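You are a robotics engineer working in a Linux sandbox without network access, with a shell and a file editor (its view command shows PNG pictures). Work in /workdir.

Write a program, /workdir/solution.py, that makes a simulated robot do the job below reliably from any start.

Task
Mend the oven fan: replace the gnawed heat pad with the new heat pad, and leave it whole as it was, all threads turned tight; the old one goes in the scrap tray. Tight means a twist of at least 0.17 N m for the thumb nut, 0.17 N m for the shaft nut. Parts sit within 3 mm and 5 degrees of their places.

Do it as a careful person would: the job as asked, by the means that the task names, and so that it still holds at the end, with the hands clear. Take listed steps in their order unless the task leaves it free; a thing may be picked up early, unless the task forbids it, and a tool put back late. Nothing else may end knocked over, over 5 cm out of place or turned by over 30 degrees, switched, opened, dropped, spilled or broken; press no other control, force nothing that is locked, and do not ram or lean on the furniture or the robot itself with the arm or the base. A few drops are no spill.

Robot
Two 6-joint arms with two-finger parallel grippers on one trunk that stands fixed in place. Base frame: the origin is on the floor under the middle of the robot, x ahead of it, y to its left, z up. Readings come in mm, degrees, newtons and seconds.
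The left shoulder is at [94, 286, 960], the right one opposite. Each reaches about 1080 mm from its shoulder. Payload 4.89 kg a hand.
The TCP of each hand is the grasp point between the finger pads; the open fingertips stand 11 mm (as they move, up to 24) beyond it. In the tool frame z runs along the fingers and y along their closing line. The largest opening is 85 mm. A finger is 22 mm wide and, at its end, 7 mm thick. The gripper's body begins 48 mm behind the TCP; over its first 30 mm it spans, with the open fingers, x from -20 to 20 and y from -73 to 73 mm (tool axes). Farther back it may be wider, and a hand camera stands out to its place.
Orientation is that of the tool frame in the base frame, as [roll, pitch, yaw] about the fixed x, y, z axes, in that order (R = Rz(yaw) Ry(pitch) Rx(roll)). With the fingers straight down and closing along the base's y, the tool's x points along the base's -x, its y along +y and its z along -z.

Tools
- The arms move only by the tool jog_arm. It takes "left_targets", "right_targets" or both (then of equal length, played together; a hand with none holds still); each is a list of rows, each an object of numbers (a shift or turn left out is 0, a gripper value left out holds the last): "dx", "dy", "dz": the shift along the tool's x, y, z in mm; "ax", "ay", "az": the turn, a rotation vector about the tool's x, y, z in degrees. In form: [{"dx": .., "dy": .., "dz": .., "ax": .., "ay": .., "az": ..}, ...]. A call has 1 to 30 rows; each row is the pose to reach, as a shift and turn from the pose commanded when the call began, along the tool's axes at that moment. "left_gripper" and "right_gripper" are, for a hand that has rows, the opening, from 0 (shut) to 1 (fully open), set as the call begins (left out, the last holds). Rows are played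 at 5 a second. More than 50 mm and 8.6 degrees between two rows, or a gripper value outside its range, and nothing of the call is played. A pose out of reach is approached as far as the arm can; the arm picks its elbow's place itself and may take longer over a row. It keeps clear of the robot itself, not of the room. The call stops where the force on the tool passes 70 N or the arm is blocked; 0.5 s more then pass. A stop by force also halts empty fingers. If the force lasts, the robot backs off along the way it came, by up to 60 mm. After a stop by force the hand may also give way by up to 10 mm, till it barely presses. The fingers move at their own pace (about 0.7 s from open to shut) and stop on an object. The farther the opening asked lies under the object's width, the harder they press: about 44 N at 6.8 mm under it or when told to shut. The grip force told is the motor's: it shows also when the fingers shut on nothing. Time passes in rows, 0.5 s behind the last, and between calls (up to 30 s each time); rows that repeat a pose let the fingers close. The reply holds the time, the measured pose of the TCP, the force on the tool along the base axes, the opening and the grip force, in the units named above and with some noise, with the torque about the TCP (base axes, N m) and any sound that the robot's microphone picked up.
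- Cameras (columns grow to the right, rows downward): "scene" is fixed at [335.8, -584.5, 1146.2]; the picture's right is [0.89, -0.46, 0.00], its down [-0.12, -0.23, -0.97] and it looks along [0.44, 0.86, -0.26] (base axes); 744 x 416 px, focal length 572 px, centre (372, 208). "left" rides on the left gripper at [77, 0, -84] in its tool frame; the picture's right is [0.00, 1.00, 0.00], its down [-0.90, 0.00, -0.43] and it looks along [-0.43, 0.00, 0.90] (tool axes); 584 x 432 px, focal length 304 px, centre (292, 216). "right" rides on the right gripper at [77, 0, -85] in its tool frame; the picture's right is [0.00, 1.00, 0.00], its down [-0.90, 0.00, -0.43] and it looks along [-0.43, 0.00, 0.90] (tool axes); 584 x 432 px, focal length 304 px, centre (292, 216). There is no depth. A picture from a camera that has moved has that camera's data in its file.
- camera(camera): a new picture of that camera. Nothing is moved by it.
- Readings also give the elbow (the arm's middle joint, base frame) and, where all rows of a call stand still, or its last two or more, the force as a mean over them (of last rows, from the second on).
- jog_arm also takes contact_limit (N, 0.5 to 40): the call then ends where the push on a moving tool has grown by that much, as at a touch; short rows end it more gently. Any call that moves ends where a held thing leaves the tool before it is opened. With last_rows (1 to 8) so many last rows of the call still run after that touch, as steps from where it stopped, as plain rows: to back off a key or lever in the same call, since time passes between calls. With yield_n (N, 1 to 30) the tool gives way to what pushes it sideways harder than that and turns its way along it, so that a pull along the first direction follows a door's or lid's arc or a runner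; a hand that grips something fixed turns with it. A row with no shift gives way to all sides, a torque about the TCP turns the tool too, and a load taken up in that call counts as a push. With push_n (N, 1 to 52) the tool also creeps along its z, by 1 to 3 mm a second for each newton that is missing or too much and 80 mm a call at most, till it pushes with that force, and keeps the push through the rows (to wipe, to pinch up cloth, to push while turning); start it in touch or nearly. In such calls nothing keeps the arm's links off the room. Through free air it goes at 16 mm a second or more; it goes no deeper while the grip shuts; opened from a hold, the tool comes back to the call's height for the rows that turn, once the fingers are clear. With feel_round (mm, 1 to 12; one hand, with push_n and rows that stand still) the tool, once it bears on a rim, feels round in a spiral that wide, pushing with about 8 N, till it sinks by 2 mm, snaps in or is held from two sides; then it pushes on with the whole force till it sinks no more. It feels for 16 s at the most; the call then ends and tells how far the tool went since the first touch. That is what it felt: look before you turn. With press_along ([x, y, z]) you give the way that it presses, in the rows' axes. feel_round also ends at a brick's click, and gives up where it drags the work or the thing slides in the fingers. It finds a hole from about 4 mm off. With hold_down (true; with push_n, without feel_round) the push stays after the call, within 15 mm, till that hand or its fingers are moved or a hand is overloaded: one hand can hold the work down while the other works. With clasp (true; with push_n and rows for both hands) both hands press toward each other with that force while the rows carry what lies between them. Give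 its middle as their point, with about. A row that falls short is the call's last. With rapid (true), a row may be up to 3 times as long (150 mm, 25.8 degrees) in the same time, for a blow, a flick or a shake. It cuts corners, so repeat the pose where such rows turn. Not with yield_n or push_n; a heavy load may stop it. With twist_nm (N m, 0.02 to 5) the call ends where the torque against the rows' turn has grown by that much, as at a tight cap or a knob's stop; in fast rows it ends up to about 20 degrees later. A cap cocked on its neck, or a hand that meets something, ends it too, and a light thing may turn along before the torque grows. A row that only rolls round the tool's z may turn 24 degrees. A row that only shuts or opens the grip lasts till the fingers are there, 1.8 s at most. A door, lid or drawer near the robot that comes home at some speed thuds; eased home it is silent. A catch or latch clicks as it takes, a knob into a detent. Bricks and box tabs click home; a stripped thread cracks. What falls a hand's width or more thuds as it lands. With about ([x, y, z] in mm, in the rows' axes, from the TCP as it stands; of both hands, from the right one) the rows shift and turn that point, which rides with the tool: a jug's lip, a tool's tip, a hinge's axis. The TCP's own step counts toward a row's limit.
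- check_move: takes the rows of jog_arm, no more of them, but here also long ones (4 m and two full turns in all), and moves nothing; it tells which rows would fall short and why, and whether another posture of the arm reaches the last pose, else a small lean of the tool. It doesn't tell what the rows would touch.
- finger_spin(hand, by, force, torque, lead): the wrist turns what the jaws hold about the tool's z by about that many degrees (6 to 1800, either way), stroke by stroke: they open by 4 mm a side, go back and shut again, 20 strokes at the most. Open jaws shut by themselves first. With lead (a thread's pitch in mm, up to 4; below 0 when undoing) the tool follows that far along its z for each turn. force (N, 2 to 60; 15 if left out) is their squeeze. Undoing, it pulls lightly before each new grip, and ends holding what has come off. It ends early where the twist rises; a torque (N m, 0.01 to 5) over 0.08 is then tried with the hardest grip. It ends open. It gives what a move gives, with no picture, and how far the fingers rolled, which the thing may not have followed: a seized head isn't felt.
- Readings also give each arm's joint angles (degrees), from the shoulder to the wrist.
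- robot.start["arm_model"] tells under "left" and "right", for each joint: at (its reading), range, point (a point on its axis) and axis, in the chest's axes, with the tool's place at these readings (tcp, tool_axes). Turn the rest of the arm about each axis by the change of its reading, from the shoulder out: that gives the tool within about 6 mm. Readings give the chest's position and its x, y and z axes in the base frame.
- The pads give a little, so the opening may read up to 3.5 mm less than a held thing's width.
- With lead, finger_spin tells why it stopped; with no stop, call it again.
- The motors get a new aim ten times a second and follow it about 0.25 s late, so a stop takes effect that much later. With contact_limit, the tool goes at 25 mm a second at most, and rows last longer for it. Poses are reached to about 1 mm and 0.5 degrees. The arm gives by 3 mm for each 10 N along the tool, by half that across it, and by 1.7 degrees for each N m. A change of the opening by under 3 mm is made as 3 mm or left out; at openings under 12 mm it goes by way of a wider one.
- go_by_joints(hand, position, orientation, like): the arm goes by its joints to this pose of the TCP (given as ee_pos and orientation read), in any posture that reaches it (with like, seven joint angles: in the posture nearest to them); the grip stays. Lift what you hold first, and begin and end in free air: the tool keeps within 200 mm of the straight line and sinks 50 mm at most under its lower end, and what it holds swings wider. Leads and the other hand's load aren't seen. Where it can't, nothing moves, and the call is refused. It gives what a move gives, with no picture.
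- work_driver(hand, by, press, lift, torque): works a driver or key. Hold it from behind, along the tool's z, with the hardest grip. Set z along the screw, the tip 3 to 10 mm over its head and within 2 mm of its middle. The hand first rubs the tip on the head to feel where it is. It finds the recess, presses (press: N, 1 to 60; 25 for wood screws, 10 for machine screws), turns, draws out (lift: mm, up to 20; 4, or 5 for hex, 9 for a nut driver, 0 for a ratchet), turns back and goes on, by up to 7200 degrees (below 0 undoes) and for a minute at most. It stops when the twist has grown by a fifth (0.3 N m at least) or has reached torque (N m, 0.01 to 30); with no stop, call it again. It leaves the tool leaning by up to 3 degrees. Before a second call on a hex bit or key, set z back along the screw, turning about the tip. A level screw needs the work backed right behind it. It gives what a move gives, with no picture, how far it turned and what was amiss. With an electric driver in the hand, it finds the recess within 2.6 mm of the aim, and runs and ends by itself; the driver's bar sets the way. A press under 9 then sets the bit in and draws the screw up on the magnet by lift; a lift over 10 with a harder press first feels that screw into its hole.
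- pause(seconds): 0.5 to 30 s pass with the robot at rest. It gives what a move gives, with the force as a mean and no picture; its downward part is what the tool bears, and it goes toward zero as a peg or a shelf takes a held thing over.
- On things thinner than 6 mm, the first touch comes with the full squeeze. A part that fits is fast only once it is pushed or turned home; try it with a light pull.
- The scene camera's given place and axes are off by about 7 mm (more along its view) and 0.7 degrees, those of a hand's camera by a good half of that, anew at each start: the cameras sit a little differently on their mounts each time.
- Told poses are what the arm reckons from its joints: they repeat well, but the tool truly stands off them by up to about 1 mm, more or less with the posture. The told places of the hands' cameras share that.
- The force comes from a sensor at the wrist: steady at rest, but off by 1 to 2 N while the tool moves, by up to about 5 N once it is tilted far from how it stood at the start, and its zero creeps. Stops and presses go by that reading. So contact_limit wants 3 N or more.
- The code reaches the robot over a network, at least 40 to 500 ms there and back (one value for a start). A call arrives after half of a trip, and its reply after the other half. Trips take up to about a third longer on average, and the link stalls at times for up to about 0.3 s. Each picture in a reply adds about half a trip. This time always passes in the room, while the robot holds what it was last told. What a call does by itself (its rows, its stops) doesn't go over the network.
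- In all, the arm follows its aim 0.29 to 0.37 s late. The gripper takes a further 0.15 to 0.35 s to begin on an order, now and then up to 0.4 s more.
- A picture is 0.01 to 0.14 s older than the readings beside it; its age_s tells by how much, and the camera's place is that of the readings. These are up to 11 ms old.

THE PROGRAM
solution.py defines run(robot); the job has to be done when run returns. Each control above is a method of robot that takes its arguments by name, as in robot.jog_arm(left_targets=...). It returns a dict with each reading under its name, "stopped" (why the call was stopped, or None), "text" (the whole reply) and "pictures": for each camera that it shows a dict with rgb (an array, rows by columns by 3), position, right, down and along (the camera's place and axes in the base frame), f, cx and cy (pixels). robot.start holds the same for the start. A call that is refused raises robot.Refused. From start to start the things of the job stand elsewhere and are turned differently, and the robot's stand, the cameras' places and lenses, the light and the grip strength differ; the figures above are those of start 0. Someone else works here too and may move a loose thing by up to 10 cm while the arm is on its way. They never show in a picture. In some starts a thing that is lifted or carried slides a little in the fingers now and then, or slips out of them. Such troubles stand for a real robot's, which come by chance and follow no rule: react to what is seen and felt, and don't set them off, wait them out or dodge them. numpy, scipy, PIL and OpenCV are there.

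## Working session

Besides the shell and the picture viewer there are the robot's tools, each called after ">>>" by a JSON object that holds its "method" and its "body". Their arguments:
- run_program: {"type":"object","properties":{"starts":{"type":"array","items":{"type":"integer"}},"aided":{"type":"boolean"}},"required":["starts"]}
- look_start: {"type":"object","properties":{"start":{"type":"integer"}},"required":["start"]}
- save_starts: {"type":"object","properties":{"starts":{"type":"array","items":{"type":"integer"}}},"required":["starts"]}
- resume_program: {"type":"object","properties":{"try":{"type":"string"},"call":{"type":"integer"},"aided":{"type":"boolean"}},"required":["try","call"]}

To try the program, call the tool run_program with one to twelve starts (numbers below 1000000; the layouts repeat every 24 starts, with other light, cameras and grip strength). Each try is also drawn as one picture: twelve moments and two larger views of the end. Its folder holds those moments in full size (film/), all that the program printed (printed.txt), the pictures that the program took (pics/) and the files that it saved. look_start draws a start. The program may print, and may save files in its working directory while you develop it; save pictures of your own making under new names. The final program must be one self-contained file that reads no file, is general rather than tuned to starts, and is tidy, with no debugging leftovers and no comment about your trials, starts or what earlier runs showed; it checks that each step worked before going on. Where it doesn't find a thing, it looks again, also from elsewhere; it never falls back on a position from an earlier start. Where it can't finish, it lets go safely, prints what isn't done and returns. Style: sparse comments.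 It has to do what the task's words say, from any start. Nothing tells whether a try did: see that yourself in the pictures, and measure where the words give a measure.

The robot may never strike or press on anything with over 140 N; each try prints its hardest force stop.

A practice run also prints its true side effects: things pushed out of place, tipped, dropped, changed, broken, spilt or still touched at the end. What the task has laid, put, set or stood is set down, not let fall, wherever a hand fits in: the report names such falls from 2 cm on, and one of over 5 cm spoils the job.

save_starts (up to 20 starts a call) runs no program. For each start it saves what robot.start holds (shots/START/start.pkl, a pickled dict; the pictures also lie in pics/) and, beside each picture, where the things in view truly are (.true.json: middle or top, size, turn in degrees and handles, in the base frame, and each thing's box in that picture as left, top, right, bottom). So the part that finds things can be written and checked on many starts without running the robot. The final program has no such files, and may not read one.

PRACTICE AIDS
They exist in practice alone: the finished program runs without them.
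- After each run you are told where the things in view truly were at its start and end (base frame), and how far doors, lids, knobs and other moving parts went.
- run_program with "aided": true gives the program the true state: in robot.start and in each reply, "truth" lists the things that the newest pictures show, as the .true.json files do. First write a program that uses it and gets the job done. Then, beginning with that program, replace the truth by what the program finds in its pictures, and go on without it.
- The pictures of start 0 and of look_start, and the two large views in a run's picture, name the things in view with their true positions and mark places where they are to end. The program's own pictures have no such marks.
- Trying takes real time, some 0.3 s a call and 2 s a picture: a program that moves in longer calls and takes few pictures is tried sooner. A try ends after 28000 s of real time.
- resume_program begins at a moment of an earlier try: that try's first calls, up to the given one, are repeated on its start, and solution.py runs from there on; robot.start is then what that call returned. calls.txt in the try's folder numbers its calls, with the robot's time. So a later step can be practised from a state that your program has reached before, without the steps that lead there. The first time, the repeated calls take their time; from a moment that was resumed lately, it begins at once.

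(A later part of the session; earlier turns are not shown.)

>>> {"method": "resume_program", "body": {"try": "042_start480010", "call": 349, "aided": true}}

```text
start 480010: the program ran to its end; ended at 1782 s after 303 calls; force stops 0; side effects: none; picture: runs/046_start480010/film.png
truly, at the start (base frame, mm): new heat pad middle [930.0, 418.0, 746.0], turned -80.0 degrees; clamp plate middle [868.0, 297.0, 831.0], turned -90.0 degrees; fan impeller middle [868.0, 297.0, 859.0], turned -90.0 degrees; thumb nut middle [868.0, 349.0, 833.0], turned -90.0 degrees; thumb nut middle [868.0, 245.0, 833.0], turned -90.0 degrees; shaft nut middle [868.0, 297.0, 877.0], turned -90.0 degrees; gnawed heat pad middle [868.0, 297.0, 816.0], turned -90.0 degrees; scrap tray top [814.0, 84.0, 744.0], turned -152.0 degrees; scrap tray middle [814.0, 84.0, 752.0], turned -152.0 degrees
truly, at the end (base frame, mm): new heat pad middle [868.0, 296.0, 816.0], turned -90.0 degrees; clamp plate middle [869.0, 297.0, 831.0], turned -90.0 degrees; fan impeller middle [748.0, 386.0, 749.0], turned -120.0 degrees; thumb nut middle [868.0, 349.0, 833.0], turned -15.0 degrees; thumb nut middle [868.0, 245.0, 833.0], turned 169.0 degrees; shaft nut middle [823.0, 462.0, 749.0], turned 60.0 degrees; gnawed heat pad middle [813.0, 85.0, 750.0], turned -152.0 degrees; scrap tray top [814.0, 84.0, 744.0], turned -152.0 degrees; scrap tray middle [814.0, 84.0, 752.0], turned -152.0 degrees
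The thumb nut is tight at 0.28 N m.
The heat pad is replaced and the fan is whole again.
```

```bash
cd /workdir; cut -c1-190 runs/046_start480010/log.txt | grep -v identify | head -120
```

```text
    0.0 #1    search thumb nut+52
  759.7 #15   refit thumb nut+52
  759.7 #15     pick thumb nut+52 <869.0 348.3 826.8 y90.0 t0.0>
  759.7 #15       choose_grasp thumb nut+52 <869.0 348.3 826.8 y90.0 t0.0> () -> <13.4 3.6 29.9 y15.0 t165.0> w24/39 
  803.9 #23       locate view10 thumb nut+52 -> False <897.0 350.8 740.8 y-0.0 t0.0> 0.00 T[868.0, 245.0, 833.0] y169.0 t0 z[826.0, 840.0]
  803.9 #23       search thumb nut+52
  839.2 #37       choose_grasp thumb nut+52 <869.0 348.3 826.8 y90.0 t0.0> (<910.4 354.4 770.7 y15.0 t165.0>) -> <0.0 9.6 28.6 y90.0 t150.0> w24/33 
  878.1 #40       locate view18 thumb nut+52 -> True <896.4 351.2 740.8 y0.0 t0.0> 1.09 T[895.0, 351.0, 747.0] y-32.0 t0 z[740.0, 754.0] T[868.0, 245.0, 833.0] y169.0 t0 z[826.0, 840.0]
  881.5 #44       locate view19 thumb nut+52 -> True <896.3 351.0 740.8 y0.0 t0.0> 1.06 T[895.0, 351.0, 747.0] y-32.0 t0 z[740.0, 754.0] T[868.0, 245.0, 833.0] y169.0 t0 z[826.0, 840.0]
  881.5 #44       search thumb nut+52
  920.3 #59       choose_grasp thumb nut+52 <869.0 348.3 826.8 y90.0 t0.0> (<910.4 354.4 770.7 y15.0 t165.0> <897.2 360.6 769.4 y90.0 t150.0>) -> <0.0 11.3 27.6 y-90.0 t150.0> w24/39 
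  920.3 #59       drag_clear thumb nut+52 ()
  966.1 #63         search thumb nut+52
 1001.0 #77       choose_grasp thumb nut+52 <869.0 348.3 826.8 y90.0 t0.0> (<910.4 354.4 770.7 y15.0 t165.0> <897.2 360.6 769.4 y90.0 t150.0>) -> <0.0 9.6 28.6 y-90.0 t150.0> w24/39 
 1034.1 #79       locate view34 thumb nut+52 -> True <893.8 353.3 740.8 y0.0 t0.0> 1.12 T[892.0, 353.0, 747.0] y-31.0 t0 z[740.0, 754.0] T[868.0, 245.0, 833.0] y169.0 t0 z[826.0, 840.0]
 1037.6 #83       locate view35 thumb nut+52 -> True <893.8 353.5 740.8 y0.0 t0.0> 1.09 T[892.0, 353.0, 747.0] y-31.0 t0 z[740.0, 754.0] T[868.0, 245.0, 833.0] y169.0 t0 z[826.0, 840.0]
 1037.6 #83       search thumb nut+52
 1071.3 #97       choose_grasp thumb nut+52 <869.0 348.3 826.8 y90.0 t0.0> (<910.4 354.4 770.7 y15.0 t165.0> <897.2 360.6 769.4 y90.0 t150.0> <894.0 362.2 769.4 y-90.0 t150.0>) -> <-11.0 11.
 1071.3 #97       drag_clear thumb nut+52 (<914.5 350.7 778.1 y0.0 t167.5>)
 1117.2 #101        search thumb nut+52
 1153.0 #115      choose_grasp thumb nut+52 <869.0 348.3 826.8 y90.0 t0.0> (<910.4 354.4 770.7 y15.0 t165.0> <897.2 360.6 769.4 y90.0 t150.0> <894.0 362.2 769.4 y-90.0 t150.0>) -> <-11.0 11.
 1201.2 #124      locate view52 thumb nut+52 -> False <891.6 352.8 740.8 y-0.0 t0.0> 0.00 T[868.0, 245.0, 833.0] y169.0 t0 z[826.0, 840.0]
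 1201.2 #124      search thumb nut+52
 1241.6 #139      choose_grasp thumb nut+52 <869.0 348.3 826.8 y90.0 t0.0> (<910.4 354.4 770.7 y15.0 t165.0> <897.2 360.6 769.4 y90.0 t150.0> <894.0 362.2 769.4 y-90.0 t150.0> <880.6 363.9 7
 1241.6 #139      drag_clear thumb nut+52 (<914.5 350.7 778.1 y0.0 t167.5> <911.3 357.9 777.9 y14.9 t165.9>)
 1284.9 #143        search thumb nut+52
 1319.1 #157      choose_grasp thumb nut+52 <869.0 348.3 826.8 y90.0 t0.0> (<910.4 354.4 770.7 y15.0 t165.0> <897.2 360.6 769.4 y90.0 t150.0> <894.0 362.2 769.4 y-90.0 t150.0> <880.6 363.9 7
 1356.7 #160      locate view67 thumb nut+52 -> True <889.6 350.8 740.8 y0.0 t0.0> 0.90 T[889.0, 351.0, 747.0] y-36.0 t0 z[740.0, 754.0] T[868.0, 245.0, 833.0] y169.0 t0 z[826.0, 840.0]
 1361.0 #164      locate view68 thumb nut+52 -> True <889.4 350.5 740.8 y0.0 t0.0> 0.91 T[889.0, 351.0, 747.0] y-36.0 t0 z[740.0, 754.0] T[868.0, 245.0, 833.0] y169.0 t0 z[826.0, 840.0]
 1361.0 #164      search thumb nut+52
 1399.5 #179      choose_grasp thumb nut+52 <869.0 348.3 826.8 y90.0 t0.0> (<910.4 354.4 770.7 y15.0 t165.0> <897.2 360.6 769.4 y90.0 t150.0> <894.0 362.2 769.4 y-90.0 t150.0> <880.6 363.9 7
 1399.5 #179      drag_clear thumb nut+52 (<914.5 350.7 778.1 y0.0 t167.5> <911.3 357.9 777.9 y14.9 t165.9> <907.9 365.8 776.8 y-151.5 t157.6>)
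 1445.7 #183        search thumb nut+52
 1481.9 #197      choose_grasp thumb nut+52 <869.0 348.3 826.8 y90.0 t0.0> (<910.4 354.4 770.7 y15.0 t165.0> <897.2 360.6 769.4 y90.0 t150.0> <894.0 362.2 769.4 y-90.0 t150.0> <880.6 363.9 7
 1514.7 #199      locate view83 thumb nut+52 -> True <887.9 350.9 740.1 y-0.0 t3.4> 1.13 T[887.0, 352.0, 747.0] y-39.0 t0 z[740.0, 754.0] T[868.0, 245.0, 833.0] y169.0 t0 z[826.0, 840.0]
 1519.1 #203      locate view84 thumb nut+52 -> False <887.9 350.9 740.1 y-0.0 t3.4> 0.00 T[953.0, 371.0, 747.0] y-41.0 t0 z[740.0, 754.0] T[868.0, 245.0, 833.0] y169.0 t0 z[826.0, 840.0]
 1519.1 #203      search thumb nut+52
 1553.3 #217      choose_grasp thumb nut+52 <869.0 348.3 826.8 y90.0 t0.0> (<910.4 354.4 770.7 y15.0 t165.0> <897.2 360.6 769.4 y90.0 t150.0> <894.0 362.2 769.4 y-90.0 t150.0> <880.6 363.9 7
 1553.3 #217      drag_clear thumb nut+52 (<914.5 350.7 778.1 y0.0 t167.5> <911.3 357.9 777.9 y14.9 t165.9> <907.9 365.8 776.8 y-151.5 t157.6> <907.6 355.8 777.8 y15.0 t164.9>)
 1587.1 #222        search thumb nut+52
 1628.3 #237      choose_grasp thumb nut+52 <869.0 348.3 826.8 y90.0 t0.0> (<910.4 354.4 770.7 y15.0 t165.0> <897.2 360.6 769.4 y90.0 t150.0> <894.0 362.2 769.4 y-90.0 t150.0> <880.6 363.9 7
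 1643.7 #239      locate view99 thumb nut+52 -> True <959.8 404.4 740.8 y-0.0 t0.0> 1.12 T[958.0, 404.0, 747.0] y-40.0 t0 z[740.0, 754.0] T[868.0, 245.0, 833.0] y169.0 t0 z[826.0, 840.0]
 1647.1 #241      locate view100 thumb nut+52 -> True <959.6 404.5 740.8 y-0.0 t0.0> 1.12 T[958.0, 404.0, 747.0] y-40.0 t0 z[740.0, 754.0] T[868.0, 245.0, 833.0] y169.0 t0 z[826.0, 840.0]
 1650.1 #243      locate view101 thumb nut+52 -> True <959.4 404.4 740.8 y-0.0 t0.0> 1.04 T[958.0, 404.0, 747.0] y-40.0 t0 z[740.0, 754.0] T[868.0, 245.0, 833.0] y169.0 t0 z[826.0, 840.0]
 1651.9 #245      take thumb nut+52 <959.1 405.0 740.8 y-0.0 t0.0> 24 -> None [ -0.52   0.46 -27.15   0.24   0.27  15.1 ] w23.1 T[958.0, 405.0, 747.0] y-38.0 t0 z[740.0, 754.0] T[868.0, 245.
 1653.8 #246    slip_over thumb nut+52
 1653.8 #246      carry 113 high 16 rows, swing -23 -5
 1657.8 #248      check_hold -> False [ -0.52   0.46 -27.15   0.24   0.27  15.1 ] <868.9 347.8 850.9 y14.9 t0.3> T[869.0, 348.0, 857.0] y-23.0 t0 z[850.0, 864.0] T[868.0, 245.0, 833.0] y169.
 1665.3 #250         >> the left tool went since the first touch: [-0.2, 0.0, -0.1] | stopped in row 2 (left hand): it sank and bears again, or is held from two sides; the co [868.8, 348.3, 
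 1665.3 #250      release
 1666.6 #251    screw_down thumb nut+52
 1761.3 #291         >> stopped in row 6 (left hand): the torque grew by the amount asked; the commanded pose is now the measured one [868.1, 348.5, 854.4] [-1.4, -1.2, 1.8] [0.2, -0.17, -0.
 1764.7 #293        tighten thumb nut+52
 1771.5 #298      tighten thumb nut+52 -> 0.28 felt [-1.03 -0.08]
 1772.8 #300    seat_error thumb nut+52 -> (0.61 0.28 0.00) T[868.0, 349.0, 833.0] y-15.0 t0 z[826.0, 840.0] T[868.0, 245.0, 833.0] y169.0 t0 z[826.0, 840.0]
 1772.8 #300  withdraw
 1781.5 #303  cpu 799
```

```bash
cd /workdir && cat src/b_parts.py
```

```text
# The hand

FULL_OPENING = 85.0
MAX_LEAN = 76.0


def fingertip(width):
    """How far the fingertips stand beyond the TCP."""
    return np.sqrt(57.15 ** 2 - (width / 2 - 5.3) ** 2) - 32.6


def finger_hulls(width):
    inner, tip = width / 2, fingertip(width)
    pads = [(11, inner + y, tip + z) for y in (0, 8) for z in (0, -38)]
    backs = [(9, inner + 7, tip - 3), (9, inner + 13, tip - 6), (13, inner + 7, tip - 42), (13, inner + 20, tip - 42)]
    links = [(19, inner + 1, tip - 42), (14, inner + 20, tip - 38), (14, inner + 36, tip - 54),
             (20, 0, -72), (20, 73, -70)]
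    return [np.array([(sx * x, sy * y, z) for x, y, z in corners for sx in (-1, 1)])
            for corners in (pads, backs, links) for sy in (-1, 1)]


@cache
def hand_balls(width):
    """The fingers, the body, the camera and the wrist as balls (x, y, z, radius) in the tool's frame."""
    points = np.vstack([np.linspace(a, b, 5) for hull in finger_hulls(width) for a, b in combinations(hull, 2)])
    points = points[np.unique((points / (7, 7, 11)).round(), axis=0, return_index=True)[1]]
    points = np.vstack([points, *finger_hulls(width)])
    return np.vstack([dots(points),
                      [(x, y, -54, 6) for x in (-14, 14) for y in np.linspace(-67, 67, 11)],
                      [(x, y, -78, 14) for x in (50, 70, 90) for y in (-16, 0, 16)],
                      np.c_[at_height(circle(34)[::8], -92), np.full(12, 14)],
                      [(0, 0, -135, 52), (0, 0, -185, 55), (0, 0, -242, 62)]])


def dots(points):
    return np.c_[points, np.zeros(len(points))]


def placed(pose, balls):
    return np.c_[apply(pose, balls[:, :3]), balls[:, 3]]


def underside(balls):
    return (balls[:, 2] - balls[:, 3]).min()


def attitude(shape, tool, width):
    """How a shape can be stood at height 0 by a tool at this pose in its frame: as upright as the hand allows."""
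    hand, turn = placed(tool, hand_balls(round(width))), turn_between(tool[:3, 2], -UP)
    for share in np.linspace(0, 1, int(norm(turn) / 4) + 2):
        pose = shape.standing(twist(np.r_[0, 0, 0, share * turn]), 0)
        if lean_of(pose @ tool) < MAX_LEAN and underside(placed(pose, hand)) > 1.2:
            return pose
    return None


@dataclass
class Grasp:
    tool: np.ndarray                # in the part's frame
    width: float
    opening: float
    lined_up: np.ndarray = None     # the same, once a part pinched askew has swung into line


# The parts, each with its origin in the middle of its underside

STUD = 52.0
STUD_TOP, SHAFT_TOP = 99.0, 140.0
PITCH, THREAD = 1.0, 6.0


def bores(middle, outer, z):
    return [(circle(outer, -STUD), z), (circle(middle), z), (circle(outer, STUD), z)]


PAD = Shape([(rectangle(135.8, 53.9), 0, 12.8)], bores(6.9, 4.45, 12.8))
PLATE = Shape([(rectangle(147.6, 55.8), 0, 2.8)] + [(rectangle(55.6, 1.8, y=y), 2.8, 15.8) for y in (-27, 27)],
              bores(6.55, 4.25, 2.8) + bores(6.55, 4.25, 0))
THUMB_NUT = Shape([(circle(12.3), 4.3, 13.5), (circle(7), 0, 4.3)], [(circle(3.6), 13.6), (circle(3.6), 0)])
IMPELLER = Shape([(circle(63.6), 0, 1.2), (circle(13.3), 1.2, 18)]
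                 + [(rectangle(25, 1, x=50.6, yaw=a), 1.2, 14.6) for a in range(0, 360, 45)],
                 [(circle(3.6), 18)])
SHAFT_NUT = Shape([(circle(12.7), 0.5, 17.2)])
TRAY = Shape([(rectangle(178, 118), 0, 25)])
TRAY_WALLS = Shape([(rectangle(178, 118), 0, 3)] + [(rectangle(178, 4, y=y), 0, 25) for y in (-57, 57)]
                   + [(rectangle(4, 118, x=x), 0, 25) for x in (-87, 87)])
ROTOR = IMPELLER.under(SHAFT_NUT, z=18)
CLAMP = PLATE.under(THUMB_NUT, -STUD, 3).under(THUMB_NUT, STUD, 3)
COIL = Shape([(rectangle(34, 32, y=45), 0, 58)])
BRACKET = Shape([(rectangle(162, 44), 65, 69.5), (rectangle(58, 60), 0, 46), (rectangle(30, 30), 46, 65),
                 (circle(3.5), 69.5, SHAFT_TOP), *COIL.prisms]
                + [prism for side in (-1, 1) for prism in ((circle(3, side * STUD), 69.5, STUD_TOP),
                                                           (rectangle(6, 44, x=side * 78), 0, 65),
                                                           (rectangle(18, 22, x=side * 89), 0, 8))])

# Bounds on log(G/R), log(G/B) and log brightness, all taken relative to the bench top.
COLOURS = {
    'bench': ((-0.055, -0.07, -1.3), (0.1, 0.12, 0.3)),
    'white': ((-0.22, -0.3, 0.1), (0.05, 0.03, 2)),
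    'light': ((-0.2, -0.25, -0.45), (-0.06, 0.04, 2)),
    'grey': ((-0.2, -0.25, -1.1), (-0.06, 0.0, 0.4)),
    'black': ((-0.25, -0.2, -3), (-0.06, 0.08, -0.42)),
    'brass': ((-0.55, 0.36, -1.5), (-0.15, 1.2, 2)),
    'brown': ((-0.5, 0.03, -1.6), (-0.17, 0.38, 0.1)),
    'red': ((-1.5, -0.2, -2), (-0.55, 0.2, 0.3)),
}
METALS = ('light', 'grey', 'brass')

# How far a fit may shift a shape along, and turn it about, three level axes.
ROUND = (30, 30, 0, 0, 0, 0)
FLAT = (30, 30, 0, 0, 0, 30)
LEVEL = (30, 30, 30, 0, 0, 30)
FREE = (30, 30, 30, 30, 30, 30)


@dataclass(eq=False)
class Part:
    name: str
    shape: Shape
    colour: str
    period: float           # its symmetry about the upright; 0 if it is round
    width: float = 0.0      # where it is gripped
    grip: float = 0.0       # height of the fingertips over its underside
    offset: float = 0.0     # its seat along the bracket,
    level: float = 0.0      # and over the bench
    pose: np.ndarray = None
    fitted: bool = True
    felt: tuple = (0, 0)    # how far its pin is felt to stand from where it is seen

    @property
    def is_nut(self):
        return self.period == 0

    @property
    def is_slab(self):
        return self.period == 180

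    @property
    def slack(self):
        return ROUND if self.is_nut else FLAT

    @property
    def guide(self):
        """Height of the pin that it goes over."""
        return STUD_TOP if self.offset else SHAFT_TOP

    @property
    def room(self):
        """Discs (x, radius) that it needs on the bench, fingers included."""
        return {0: [(0, 40)], 45: [(0, 78)], 180: [(-48, 48), (0, 58), (48, 48)]}[self.period]

    def pinches(self):
        """Where the fingertips can close on it, as (cost, tool pose without their length, width)."""
        offsets = {PAD: (0, -22, 22, -44, 44), PLATE: (0, -20, 20), IMPELLER: (0,)}.get(self.shape, (0, -4, 4, -8, 8))
        leans = range(-30, 31, 15) if self.shape is IMPELLER else range(-165, 166, 15)
        _, low, high = self.shape.prisms[0]
        flank = np.linspace(low * UP, high * UP, 30)
        for x, lean, higher, depth in product(offsets, leans, (0, 4, -4), (5, 1.5)):
            pinch = pointing_down(x, 0, self.grip + 5 + higher, lean=lean) @ frame(z=depth)
            cost = 8 * any((x, lean, higher, depth - 5)) + abs(x) / 10 + abs(higher) / 3 + (5 - depth) / 2
            across, _, along = apply(inverse(pinch), flank).T
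            covered = (high - low) * np.mean((abs(across) < 10) & (along < -1))
            if not self.is_nut or covered > 2.5:
                yield cost + 4 * self.is_nut * max(0, 5 - covered), pinch, self.width
        if self.is_slab:
            thickness = self.shape.corners[:, 2].max()
            for x, lean, roll in product(offsets, (0, -20, 20, -40, 40), (-90, 90)):
                edge = frame(x, 0, thickness / 2, roll=roll) @ frame(z=6 - self.width / 2, pitch=lean)
                yield 8 + abs(x) / 10 + abs(lean) / 10, edge @ frame(z=8), thickness

    def presses(self):
        """Where the shut fingertips can bear on it as it lies, as (cost, tool pose)."""
        alongs, asides, leans = ((0,), (0, 6, 12), range(0, 41, 10)) if self.is_nut else ((0, -30, 30), (0,), (0,))
        for along, aside, lean, side, yaw in product(alongs, asides, leans, (-1, 1), range(0, 360, 15)):
            x, y, z = apply(self.pose, self.shape.middle + (along, 0, 0))
            top = apply(self.pose, self.shape.corners)[:, 2].max() if self.is_nut else z
            tip = frame(x, y, top, yaw) @ pointing_down(-side * aside, lean=side * lean)
            yield abs(along) / 8 + aside / 3 + lean / 4, backed(tip, fingertip(0))

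    @cached_property
    def grasps(self):
        """(Cost, grasp) pairs. Those from which it can't be stood upright cost more."""
        grasps = []
        for cost, pinch, width in self.pinches():
            tool = backed(pinch, fingertip(width))
            stood = attitude(self.shape, tool, width)
            if stood is not None and apply(inverse(tool), self.shape.corners)[:, 2].min() > -32:
                cost += 0.6 * tilt_of(stood) + lean_of(stood @ tool) / 10
                for yaw in np.arange(0, 360, self.period or 15) + 22.5 * (self.shape is IMPELLER):
                    grasps += [(cost + extra, Grasp(frame(yaw=yaw) @ tool, width, width + play))
                               for extra, play in ((0, 20 if self.is_slab else 15), (4, 9))]
        return grasps + (list(rim_grasps()) if self.shape is IMPELLER else [])


def rim_grasps():
    """Grasps for an overturned impeller: one finger slants in under its rim, between two blades."""
    for yaw, skew, side in product(np.arange(22.5, 360, 45), (0, 18, 36), (0, 180)):
        rim = frame(yaw=yaw) @ frame(63.6, 0, 0.6, pitch=-90)
        tip = frame(0, 0, 13 - fingertip(1), 90 + side)
        yield 40 + skew / 3, Grasp(rim @ frame(pitch=skew) @ frame(x=-skew / 4) @ tip, 1, 22, rim @ tip)
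```

```bash
cd /workdir && cat src/d_arm.py src/d_scene.py
```

```text
# The arm

ROW_KEYS = ('dx', 'dy', 'dz', 'ax', 'ay', 'az')
MAX_SWING = 166.0
MAX_STRETCH = 811.0
SHOULDER, WRIST_LINK, HAND = 134.0, 100.0, 242.0


class Arm:
    def __init__(self, robot, hand):
        self.robot, self.hand = robot, hand
        self.side = 1 if hand == 'left' else -1
        start = robot.start
        self.base = start['chest position'] + np.array(start['arm_model'][hand]['point'][0]) @ start['chest axes']
        self.mount = np.eye(4)
        self.read(start)
        self.home = self.aim = self.tool

    def read(self, reply):
        roll, pitch, yaw = reply[f'{self.hand}_orientation']
        self.tool = frame(*reply[f'{self.hand}_ee_pos'], yaw, pitch, roll)
        self.force = np.array(reply[f'{self.hand}_ft_force'])
        self.moment = reply[f'{self.hand}_moment'][2]
        self.width = reply[f'{self.hand}_width']
        self.stopped = reply['stopped'] or ('out of reach' if 'out of reach' in reply['text'] else '')

    @property
    def downward(self):
        return (-UP @ self.aim[:3, :3]).tolist()

    def look(self):
        picture = self.robot.camera(camera=self.hand)['pictures'][self.hand]
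        return View(picture, self.tool, self.width, self.mount)

    def bearing(self, pose):
        """The heading of upper arm and forearm when the wrist is over this place."""
        x, y, _ = pose[:3, 3] - self.base
        return np.degrees(np.arctan2(y, x) + self.side * np.arcsin(SHOULDER / max(np.hypot(x, y), SHOULDER)))

    def wrist(self, tool):
        """The forearm's end, and the two directions by which the wrist leads from there to the hand."""
        middle = backed(tool, HAND)
        heading = np.radians(self.bearing(middle))
        across = np.array([-np.sin(heading), np.cos(heading), 0])
        link = np.cross(tool[:3, 2], across)
        link /= norm(link)
        return middle[:3, 3] - WRIST_LINK * link + self.side * SHOULDER * across, -self.side * across, link

    def swing(self, tool):
        """The angle of the last joint."""
        x, y, _ = -self.wrist(tool)[2] @ tool[:3, :3]
        return np.degrees(np.arctan2(y, x))

    def swung(self, tool, swing):
        return tool @ frame(yaw=self.swing(tool) - swing)

    def slid(self, tool, by):
        """The pose shifted, with the last joint at rest."""
        return self.swung(shifted(tool, by), self.swing(tool))

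    def stretch(self, tool):
        """The span of upper arm and forearm that the pose needs."""
        return norm(self.wrist(tool)[0] - self.base)

    def balls(self, tool, width):
        """The hand and the forearm as balls."""
        end, across, _ = self.wrist(tool)
        elbow = (end + self.base) / 2 + UP * np.sqrt(max(408 ** 2 - norm(end - self.base) ** 2 / 4, 0))
        points = np.vstack([end + np.outer((65, SHOULDER), across), np.linspace(end, elbow, 7)[:5]])
        return np.vstack([placed(tool, hand_balls(round(width))), np.c_[points, np.full(len(points), 60)]])

    def within_reach(self, tool, headroom=0.0, about=0.0):
        """The pose, leaned outward about a point on the tool's axis if the arm is too short for it."""
        axis = -frame(yaw=self.bearing(tool))[:3, 1]
        for lean in np.arange(0, 41, 0.5):
            leaned = turned(tool, lean * axis, backed(tool, -about)[:3, 3])
            if self.stretch(raised(leaned, headroom)) < MAX_STRETCH:
                break
        return leaned

    def jog(self, steps, width=None, **options):
        options[f'{self.hand}_targets'] = [dict(zip(ROW_KEYS, map(float, step))) for step in steps]
        if width is not None:
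            options[f'{self.hand}_gripper'] = float(np.clip(width / FULL_OPENING, 0, 1))
        self.read(self.robot.jog_arm(**options))
        # Rows count from the commanded pose. It is followed here, and corrected by the readings after free moves.
        self.aim = self.aim @ twist(steps[-1])
        error = step_between(self.aim, self.tool)
        if 'push_n' not in options and norm(error) > 12:
            self.stopped = self.stopped or 'off its course'
        if self.stopped or 'push_n' in options or (norm(self.force) < 2.5 and norm(error[:3]) > 3.2):
            self.aim = self.tool
        elif norm(self.force) < 3.5 and norm(steps[-1][:3]) > 15:
            self.aim = self.aim @ twist(0.3 * error)

    def grip(self, width):
        self.jog([np.zeros(6)], width)

    def path(self, start, goal, step):
        """Poses along a straight line, with the last joint turning the way that its range allows."""
        shift, lean = goal[:3, 3] - start[:3, 3], turn_between(start[:3, 2], goal[:3, 2])
        first, turn = self.swing(start), self.swing(goal) - self.swing(start)

        def pose_at(share):
            return self.swung(shifted(turned(start, share * lean, start[:3, 3]), share * shift), first + share * turn)

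        count = int(max(norm(shift) / step, np.hypot(turn, norm(lean)) / 12)) + 1
        while True:
            poses = [pose_at(share) for share in np.linspace(0, 1, count + 1)]
            widest = max(norm(step_between(a, b)[3:]) for a, b in zip(poses, poses[1:]))
            if widest < 7.8:
                return poses[1:]
            count = int(count * widest / 7.8) + 1

    def follow(self, poses, width=None, **options):
        """Returns whether the last pose was reached without a stop."""
        while poses:
            steps = [step_between(self.aim, pose) for pose in poses[:30]]
            if norm(steps[0][3:]) > 8.4:
                poses = self.path(self.aim, poses[0], 30) + poses[1:]
                continue
            count = next((i for i, step in enumerate(steps) if norm(step[3:]) > 165), len(steps))
            self.jog(steps[:count], width, **options)
            if self.stopped:
                return False
            poses = poses[count:]
        return True

    def move(self, goal, width=None, step=30.0, **options):
        return self.follow(self.path(self.aim, goal, step), width, **options)

    def rise(self, by, step=20.0, **options):
        return self.move(self.within_reach(raised(self.aim, by)), step=step, **options)

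    def back_off(self, by, step=20.0, **options):
        return self.move(self.within_reach(backed(self.aim, by)), step=step, **options)

    def feel_to(self, goal, force, slow, back=UP):
        """Go to the goal from behind, slowly at the end, till something is touched. Returns the way left."""
        before = shifted(goal, back * np.clip((self.aim - goal)[:3, 3] @ back, 0, slow))
        self.follow(self.path(self.aim, before, 5) + self.path(before, goal, 1.8), contact_limit=force)
        return (self.tool - goal)[:3, 3] @ back

    def roll(self, angle, rise, pace=23, **options):
        """Turn about the tool's axis, anticlockwise from above, while rising."""
        count = int(abs(angle) / pace) + 1
        self.jog(np.linspace(0, (0, 0, -rise, 0, 0, -angle), count + 1)[1:], **options)

    def hop_to(self, goal, lift=13.0):
        """Lift, turn about the tool's axis and come down at the goal."""
        angle = self.swing(goal) - self.swing(self.aim)
        shift, up = np.r_[step_between(self.aim, goal)[:3], 0, 0, 0], np.array([0, 0, -lift, 0, 0, 0])
        end = shift + (0, 0, 0, 0, 0, -angle)
        self.jog([up, *np.linspace(shift + up, end + up, int(abs(angle) / 23) + 2), end + up, end + up / 2, end])
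        if self.stopped:
            raise Unfinished(f'the hand was stopped while changing its grip ({self.stopped})')
        if abs(step_between(self.aim, goal)).max() > 0.5:
            self.move(goal)


# What is known of the bench and the things on it

class Scene:
    def __init__(self):
        self.fan = None
        self.blades = 0.0
        self.bare = np.zeros(PLAN_SIZE[::-1], bool)
        self.top = self.bare.copy()
        self.inland = self.outline = None
        self.shaft_nut = Part('shaft nut', SHAFT_NUT, 'black', 0, 24, 5, 0, 128)
        self.impeller = Part('impeller', IMPELLER, 'light', 45, 26, 6, 0, 110)
        self.thumb_nuts = [Part('thumb nut', THUMB_NUT, 'brass', 0, 24, 3, x, 86) for x in (-STUD, STUD)]
        self.plate = Part('clamp plate', PLATE, 'grey', 180, 56, 4.5, 0, 83)
        self.old_pad = Part('gnawed pad', PAD, 'brown', 180, 54, 3, 0, 70)
        self.new_pad = Part('new pad', PAD, 'white', 180, 54, 3, 0, 70, fitted=False)
        self.tray = Part('scrap tray', TRAY, 'red', 180, 118, fitted=False)
        self.parts = [self.shaft_nut, self.impeller, *self.thumb_nuts, self.plate, self.old_pad,
                      self.new_pad, self.tray]

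    @property
    def bench(self):
        return self.fan[2, 3]

    @property
    def front(self):
        return -self.fan[:3, 1] * np.sign(self.fan[:3, 1] @ self.fan[:3, 3])

    def seat(self, part):
        yaw = self.blades if part is self.impeller else 0
        return self.fan @ frame(part.offset, 0, part.level, yaw)

    def set_fan(self, fan, rotor):
        self.fan, self.blades = fan, wrap(yaw_of(rotor) - yaw_of(fan))
        for part in self.parts:
            if part.fitted:
                part.pose = self.seat(part)

    def is_on_pin(self, part):
        return part.pose[2, 3] > self.bench + 50 and apart(part.pose, self.seat(part)) < 6

    def is_in_tray(self, points):
        return self.tray.pose is not None and (abs(apply(inverse(self.tray.pose), points)[..., :2]) < (90, 60)).all()

    def is_overhung(self, part):
        column = np.vstack([apply(raised(part.pose, by), part.shape.corners) for by in range(30, 131, 10)])
        return self.gaps(dots(column), part).min() < 6

    def floor_at(self, part, pose):
        return self.bench + 4 * (part is not self.tray and self.is_in_tray(pose[:3, 3]))

    def stands_on_bench(self, part):
        return tilt_of(part.pose) < 0.1 and part.pose[2, 3] < self.bench + 3

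    def obstacles(self, but=None):
        return [(BRACKET, self.fan)] + [(TRAY_WALLS if part is self.tray else part.shape, part.pose)
                                        for part in self.parts if part.pose is not None and part is not but]

    def gaps(self, balls, but=None):
        """How far each ball is from the known things, up to 25 mm."""
        gaps = np.full(len(balls), 25.0)
        for shape, pose in self.obstacles(but):
            local = apply(inverse(pose), balls[:, :3])
            near = (abs(local) < abs(shape.corners).max(0) + 25 + balls[:, 3:]).all(1)
            gaps[near] = np.minimum(gaps[near], shape.distance(local[near]) - balls[near, 3])
        return gaps

    def leeway(self, points):
        """How far the points are from the sides and the back of the known bench top."""
        before = np.maximum((points - self.fan[:3, 3]) @ self.front - 50, 0)
        return on_plan(self.inland, points - np.outer(before, self.front))

    def gap(self, balls, but=None):
        """How clear the balls are. What lies beside or behind the known bench top counts as a steep bank."""
        banks = 0.45 * (balls[:, 2] - self.bench) + 0.9 * np.maximum(self.leeway(balls[:, :3]), -130) - balls[:, 3] / 2
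        return min(banks.min(), self.gaps(balls, but).min())

    def collides(self, part, pose):
        """Whether the part would lie deep in a known thing."""
        points = np.vstack([part.shape.rim * (scale, scale, 0.5) for scale in (0.95, 0.6)]) + part.shape.middle
        return part is not self.tray and self.gaps(dots(apply(pose, points)), part).min() < -3

    def taken(self, margin):
        """The cells under the things whose places are known."""
        plan = np.zeros(self.bare.shape, np.uint8)
        for shape, pose in self.obstacles():
            fill(plan, to_cells(apply(pose, shape.corners)), 1, margin / CELL)
        return plan > 0

    def chart(self, view, under_things=False):
        """Note where the picture shows the bench to be bare, and so how far its top goes."""
        seen = np.prod([view.beside(shape.hulls, pose) for shape, pose in self.obstacles()
                        if pose is self.fan or pose[2, 3] > self.bench + 50], axis=0)
        bare = view.plan(seen * cv2.medianBlur(view.coloured('bench'), 3), self.bench) > 0.5
        rows, columns = np.indices(bare.shape)
        column, row = to_cells(view.camera[:3, 3])
        near = np.hypot(rows - row, columns - column) * CELL < 1.5 * (view.camera[2, 3] - self.bench)
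        self.bare = np.where(near & (view.plan(seen, self.bench) > 0.99), bare, self.bare | bare)
        self.top |= tidied(self.bare, 5, 5) | (under_things and self.taken(10))
        self.inland = depth_in(tidied(self.top, 1, 15))
        self.outline = PLAN_CORNER + CELL * np.argwhere(abs(self.inland - 20) < CELL)[::4, ::-1]

    def level_guesses(self, view, part):
        guesses = [raised(guess, self.floor_at(part, guess) - self.bench) for guess in view.spot(part, self.bench)]
        covered = any(other.fitted and not other.offset and other.level >= part.level
                      for other in self.parts if other is not part)
        return guesses if covered else guesses + [raised(self.seat(part), THREAD * part.is_nut)]

    def rate(self, views, part, guess, slack):
        """How well the part fits the pictures near the guess (0 if it doesn't), and at what pose."""
        if colour_share(views, part, guess) < 0.3:
            return 0.0, guess
        pose, support, _ = fit(views, part.shape, guess, slack)
        colour = colour_share(views, part, pose)
        outline = apply(pose, part.shape.rim + part.shape.middle)
        plausible = (np.median(on_plan(self.inland, outline)) > -20 and part.shape.lowest(pose) > self.bench - 3
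                     and not self.collides(part, pose))
        return (support + 0.3 * colour) * (plausible and support > 0.35 and colour > 0.55), pose

    def accept(self, part, found, least):
        """Take the best of the rated poses, turned as like the last one as the part's symmetry allows."""
        rating, pose = max(found, key=lambda result: result[0], default=(0, None))
        if rating > least:
            if tilt_of(pose) < 2:
                pose = frame(*pose[:3, 3], yaw_of(pose))
            if part.pose is not None and tilt_of(pose) < 45:
                turn = yaw_of(part.pose) - yaw_of(pose)
                pose = pose @ frame(yaw=turn - (wrap(turn, part.period) if part.period else 0))
            part.pose = pose
        return rating > least

    def locate(self, view, part):
        """Update the part's pose from one view. Returns whether it is seen."""
        view.screens = self.obstacles(part)
        guesses = [] if part.pose is None else [part.pose]
        if part.pose is None or tilt_of(part.pose) < 0.1:
            guesses += self.level_guesses(view, part)
        found = [self.rate([view], part, guess, part.slack) for guess in guesses]
        if part.pose is not None and found[0][0] > 0.5:
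            found[0] = found[0][0] + 0.1, found[0][1]
        return self.accept(part, found, 0.5)

    def may_be_there(self, view, part):
        """Like locate, but content with a part that known things hide."""
        view.screens = self.obstacles(part)
        return len(view.match_colour(part, part.pose)) < 50 or self.locate(view, part)

    def identify(self, views, part, centre):
        """Find the part, however it lies, in views from several sides. Returns whether it is seen."""
        for view in views:
            view.screens = self.obstacles(part)
        shape, found = part.shape, []
        level = [guess for view in views[-3:] for guess in self.level_guesses(view, part)]
        guesses = [] if part is self.tray else hunt(views, part, centre, self)
        guesses += [raised(guess, 8) for guess in level[-1:] if guess[2, 3] > self.bench + 50]
        if part.is_nut:
            attitudes = [(0, 0), (0, 180), *product(range(0, 360, 30), [90]), *product(range(0, 360, 60), (50, 130))]
            guesses = [frame(*apply(guess, shape.middle), *angles) @ frame(*-shape.middle)
                       for guess in guesses for angles in attitudes]
        elif shape is not PAD:
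            guesses += [shape.flipped(guess) for guess in guesses]
        for guess in guesses + [part.pose] * (part.pose is not None):
            if part is self.impeller:
                guess = best_turn(views, shape, guess, 45)
            found.append(self.rate(views, part, self.right_side_up(views, part, guess), FREE))
        found = sorted((result for result in found if result[0]), key=lambda result: -result[0])
        level += [shape.settled(pose, self.floor_at(part, pose)) for _, pose in found[:6]]
        for guess in distinct(level, shape, 1.5):
            rating, pose = self.rate(views, part, guess, FLAT)
            found.append((rating + 0.05, pose))
        found = [(rating, self.right_side_up(views, part, pose)) for rating, pose in found]
        return self.accept(part, [(rating - doubt(views, part, pose), pose) for rating, pose in found], 0.65)

    def recheck(self, views, but):
        """Find anew the loose things that the views show to be gone from their places."""
        for part in self.parts:
            if part is not but and part.pose is not None and not part.fitted:
                for view in views:
                    view.screens = self.obstacles(part)
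                matches = [view.match_colour(part, part.pose) for view in views]
                shares = [match.mean() for match in matches if len(match) > 70]
                if len(shares) > 1 and max(shares) < 0.5:
                    self.identify(views, part, part.pose)

    def right_side_up(self, views, part, pose):
        """Choose among the poses that share one outline."""
        other = part.shape.flipped(pose)
        if part.shape is PAD and pose[2, 2] < 0:
            pose = other
        elif part is self.shaft_nut:
            pose = max(pose, other, key=lambda pose: hollowness(views, pose) + 0.15 * pose[2, 2])
        if part.is_nut and abs(pose[2, 2]) < 0.99:
            pose = frame(*pose[:3, 3], np.degrees(np.arctan2(pose[1, 2], pose[0, 2])), tilt_of(pose))
        return pose
```

View /workdir/runs/046_start480010/film.png

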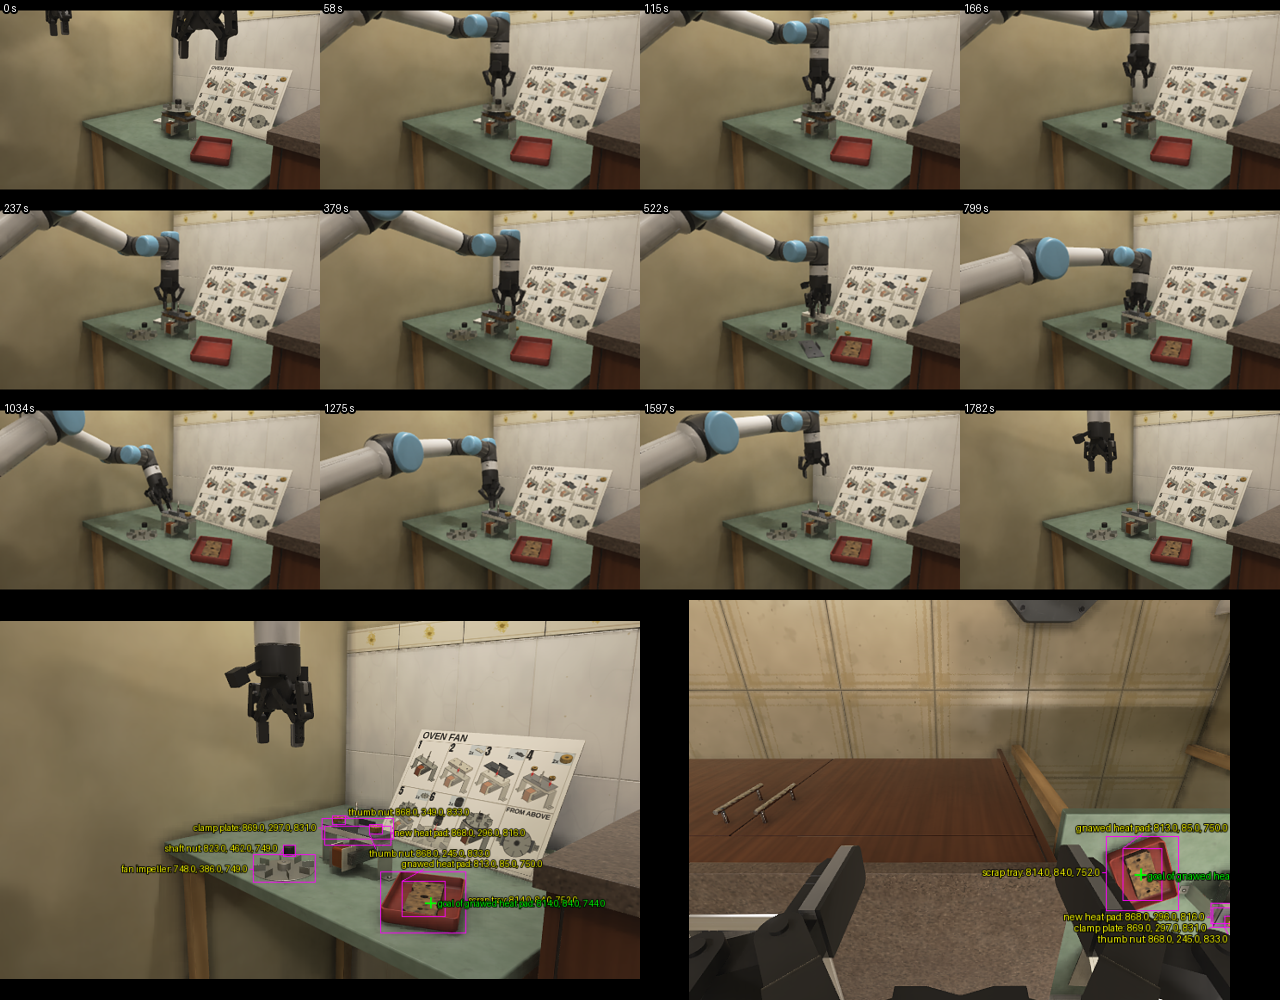

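```bash
cd /workdir && cut -c1-330 runs/046_start480010/moves.txt | awk '{n=substr($2,2)+0; if ((n>=38&&n<=45)||(n>=60&&n<=63)||(n>=98&&n<=101)||(n>=140&&n<=143)||(n>=180&&n<=183)||(n>=198&&n<=203)||(n>=218&&n<=222)) print}' | sed 's/press_along.: \[[^]]*\]/pa/; s/stopped in row/STOP/; s/the force on the tool changed by.*//'
```

```text
  875.4 #38 jog_arm n=22 [ -17.15  -22.14   26.32   19.16  -23.78 -156.53] {'left_gripper': 0.38823529411764707} [908.3, 397.8, 844.7] [-160.6, -10.1, -153.4] [0.7, -1.4, 0.8] [0.24, 0.11, -0.05] 33.6 
  878.1 #39 jog_arm n=9 [  7.51   8.82   9.21   4.43   7.45 -61.39] {'left_gripper': 0.38823529411764707} [897.5, 398.1, 834.7] [-179.9, -29.7, -90.3] [0.1, -2.1, 0.5] [0.35, 0.03, -0.02] 33.6 
  879.8 #41 jog_arm n=12 [-0.16  0.78 50.91 -0.    0.   -0.  ] {'contact_limit': 4} [897.7, 394.0, 827.8] [-179.9, -29.7, -90.4] [-0.3, -1.5, 1.5] [0.25, 0.06, -0.02] 33.6 STOP 4 (left hand): 
  880.6 #42 jog_arm n=1 [0. 0. 0. 0. 0. 0.] {'left_gripper': 0.38823529411764707} [897.7, 394.0, 827.9] [-179.9, -29.7, -90.4] [-0.1, -1.7, 0.6] [0.27, 0.05, -0.01] 33.6 
  881.5 #43 jog_arm n=1 [ 0.    0.   -7.77  0.   -0.   -0.  ] {} [896.8, 397.8, 834.3] [-179.9, -29.7, -90.4] [-0.4, -2.0, 0.1] [0.29, -0.03, -0.01] 33.6 
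  888.0 #45 jog_arm n=22 [ 47.49 -19.18 -94.92 -32.1   -5.57 157.01] {'left_gripper': 1.0} [916.0, 404.5, 940.1] [-177.5, 6.6, 110.0] [0.6, -1.0, 0.1] [0.13, 0.1, -0.02] 85.0 
  955.9 #60 jog_arm n=19 [ -38.57   26.13   19.6     8.03    4.95 -130.42] {'left_gripper': 0.0} [930.4, 350.4, 851.6] [179.0, -7.3, -179.7] [-0.3, -1.1, 0.7] [0.14, -0.06, -0.05] 0.0 
  961.6 #61 jog_arm n=24 [ 6.11 -0.64 77.76  0.36  5.06  0.15] {'contact_limit': 4} [914.9, 350.6, 777.5] [179.3, -12.4, -179.8] [0.4, -1.1, 1.1] [0.15, 0.03, -0.04] 0.0 STOP 24 (left hand): 
  964.5 #62 jog_arm n=11 [-30.61   9.15  -7.09  -0.44  -6.86  -0.16] {'push_n': 7, 'pa} [946.5, 359.4, 765.8] [179.0, -5.8, -179.8] [-3.6, -2.2, 7.5] [0.07, 0.08, -0.03] 0.0 
  966.1 #63 jog_arm n=5 [ -0.    -0.   -80.12  -0.23  -2.99  -0.08] {} [955.3, 358.6, 842.5] [178.8, -2.8, -179.7] [0.2, -0.9, 0.8] [0.12, 0.01, -0.02] 0.0 
 1107.0 #98 jog_arm n=21 [ -28.99   18.94   20.17   12.31    1.24 -144.7 ] {'left_gripper': 0.0} [928.8, 364.0, 850.3] [-178.1, -8.8, -165.5] [-0.1, -1.5, 0.9] [0.21, -0.03, -0.05] 0.0 
 1112.7 #99 jog_arm n=24 [ 6.2   1.11 77.57 -0.79  5.03 -0.3 ] {'contact_limit': 4} [911.8, 358.5, 777.4] [-179.1, -14.2, -165.4] [0.2, -1.8, 1.9] [0.24, -0.01, -0.08] 0.0 STOP 24 (left hand): 
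 1115.7 #100 jog_arm n=11 [-31.35   0.15  -8.48   1.31  -7.01   0.32] {'push_n': 7, 'pa} [943.8, 366.0, 766.3] [-177.6, -7.2, -165.6] [-4.4, -2.2, 8.3] [0.16, 0.05, -0.04] 0.0 
 1117.2 #101 jog_arm n=4 [  0.     0.   -78.12   0.38  -2.47   0.15] {} [953.0, 372.0, 839.8] [-177.1, -4.8, -165.7] [0.1, -1.3, 0.3] [0.17, 0.0, -0.04] 0.0 
 1274.6 #140 jog_arm n=6 [-10.72   3.62  24.69  -7.25 -17.76  23.1 ] {'left_gripper': 0.0} [927.0, 387.3, 845.3] [169.2, 15.8, 24.7] [-0.7, -1.4, 0.6] [0.21, -0.09, -0.01] 0.0 
 1280.4 #141 jog_arm n=24 [-5.4  -2.56 77.33  1.48 -4.58 -1.33] {'contact_limit': 4} [908.1, 366.4, 776.8] [171.0, 20.5, 25.3] [-0.9, -1.7, 1.4] [0.24, -0.13, -0.02] 0.0 STOP 24 (left hand): 
 1283.2 #142 jog_arm n=11 [ 29.66  10.   -10.34  -2.37   6.37   1.84] {'push_n': 7, 'pa} [940.9, 372.3, 767.3] [168.3, 13.8, 24.8] [-3.1, -1.5, 5.1] [0.2, -0.04, -0.01] 0.0 
 1284.9 #143 jog_arm n=4 [ -0.     0.   -73.85  -0.89   2.75   0.79] {} [951.2, 393.5, 835.8] [167.6, 10.9, 24.6] [-0.8, -1.7, 0.6] [0.25, -0.1, -0.03] 0.0 
 1435.7 #180 jog_arm n=21 [ -27.54   19.9    20.63   13.47    1.7  -144.7 ] {'left_gripper': 0.0} [926.5, 361.9, 849.9] [-178.3, -10.0, -165.4] [-0.9, -1.2, 0.4] [0.14, -0.12, -0.05] 0.0 
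 1441.3 #181 jog_arm n=24 [ 6.09  1.14 77.58 -0.79  4.97 -0.28] {'contact_limit': 4} [908.1, 356.3, 777.6] [-179.2, -15.0, -165.2] [-0.5, -1.5, 0.8] [0.17, -0.08, -0.03] 0.0 STOP 24 (left hand): 
 1444.2 #182 jog_arm n=11 [-31.26   0.12  -8.98   1.23  -6.82   0.48] {'push_n': 7, 'pa} [940.0, 364.1, 766.3] [-177.8, -8.4, -165.5] [-4.7, -1.2, 7.2] [0.14, -0.1, -0.01] 0.0 
 1445.7 #183 jog_arm n=4 [  0.     0.   -77.42   0.55  -3.45   0.21] {} [950.4, 369.9, 840.0] [-177.0, -4.9, -165.6] [-0.8, -1.5, 0.3] [0.21, -0.13, -0.01] 0.0 
 1514.7 #198 jog_arm n=5 [-17.43   1.19  34.83  -4.66 -21.52   5.7 ] {'left_gripper': 0.4588235294117647} [917.1, 382.3, 835.9] [174.3, 21.1, 42.5] [-1.4, -2.2, 0.7] [0.33, -0.21, -0.02] 39.5 
 1516.9 #200 jog_arm n=12 [-5.09 -2.99 50.71  2.88 -4.37 -1.63] {'contact_limit': 4} [910.2, 375.7, 815.1] [175.6, 23.3, 42.8] [-2.5, -0.1, -0.7] [0.31, -0.2, -0.07] 39.5 STOP 7 (left hand): 
 1518.0 #201 jog_arm n=1 [0. 0. 0. 0. 0. 0.] {'left_gripper': 0.4588235294117647} [910.6, 376.0, 816.3] [176.1, 23.7, 43.4] [0.4, 0.1, 0.1] [0.43, -0.31, -0.11] 39.5 
 1519.1 #202 jog_arm n=2 [  0.     0.   -23.24  -1.09   1.57   0.59] {} [916.1, 383.3, 837.4] [174.6, 22.2, 42.8] [-1.3, -1.8, 0.7] [0.27, -0.21, -0.01] 39.5 
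 1572.6 #218 jog_arm n=22 [ -33.83   -0.71    6.88    3.94    2.71 -162.72] {'left_gripper': 0.0} [971.4, 391.7, 862.2] [-178.8, 2.6, -146.6] [-0.3, -1.2, 1.0] [0.16, -0.06, -0.03] 0.0 
 1576.9 #219 jog_arm n=18 [  26.19   -7.74    6.97   -3.46   -0.09 -131.68] {'left_gripper': 0.0} [954.0, 371.1, 853.1] [179.7, 0.0, -15.1] [-0.8, -1.2, 0.5] [0.14, -0.14, -0.02] 0.0 
 1582.5 #220 jog_arm n=24 [-0.    0.04 77.83  0.09  0.   -0.03] {'contact_limit': 4} [954.0, 371.3, 778.9] [179.7, 0.0, -15.2] [-0.9, -0.8, 1.0] [0.1, -0.16, -0.02] 0.0 STOP 24 (left hand): 
 1585.6 #221 jog_arm n=12 [ -2.44 -35.2   -0.18   0.3    0.    -0.2 ] {'push_n': 7, 'pa} [960.2, 404.1, 778.8] [-179.8, -0.2, -14.7] [-0.7, -3.7, 6.8] [0.09, -0.1, 0.01] 0.0 
 1587.1 #222 jog_arm n=4 [  0.     0.   -74.85   0.    -0.    -0.  ] {} [960.8, 405.4, 849.8] [-179.6, -0.2, -14.7] [-0.2, -1.0, 0.0] [0.12, -0.05, -0.04] 0.0 
```

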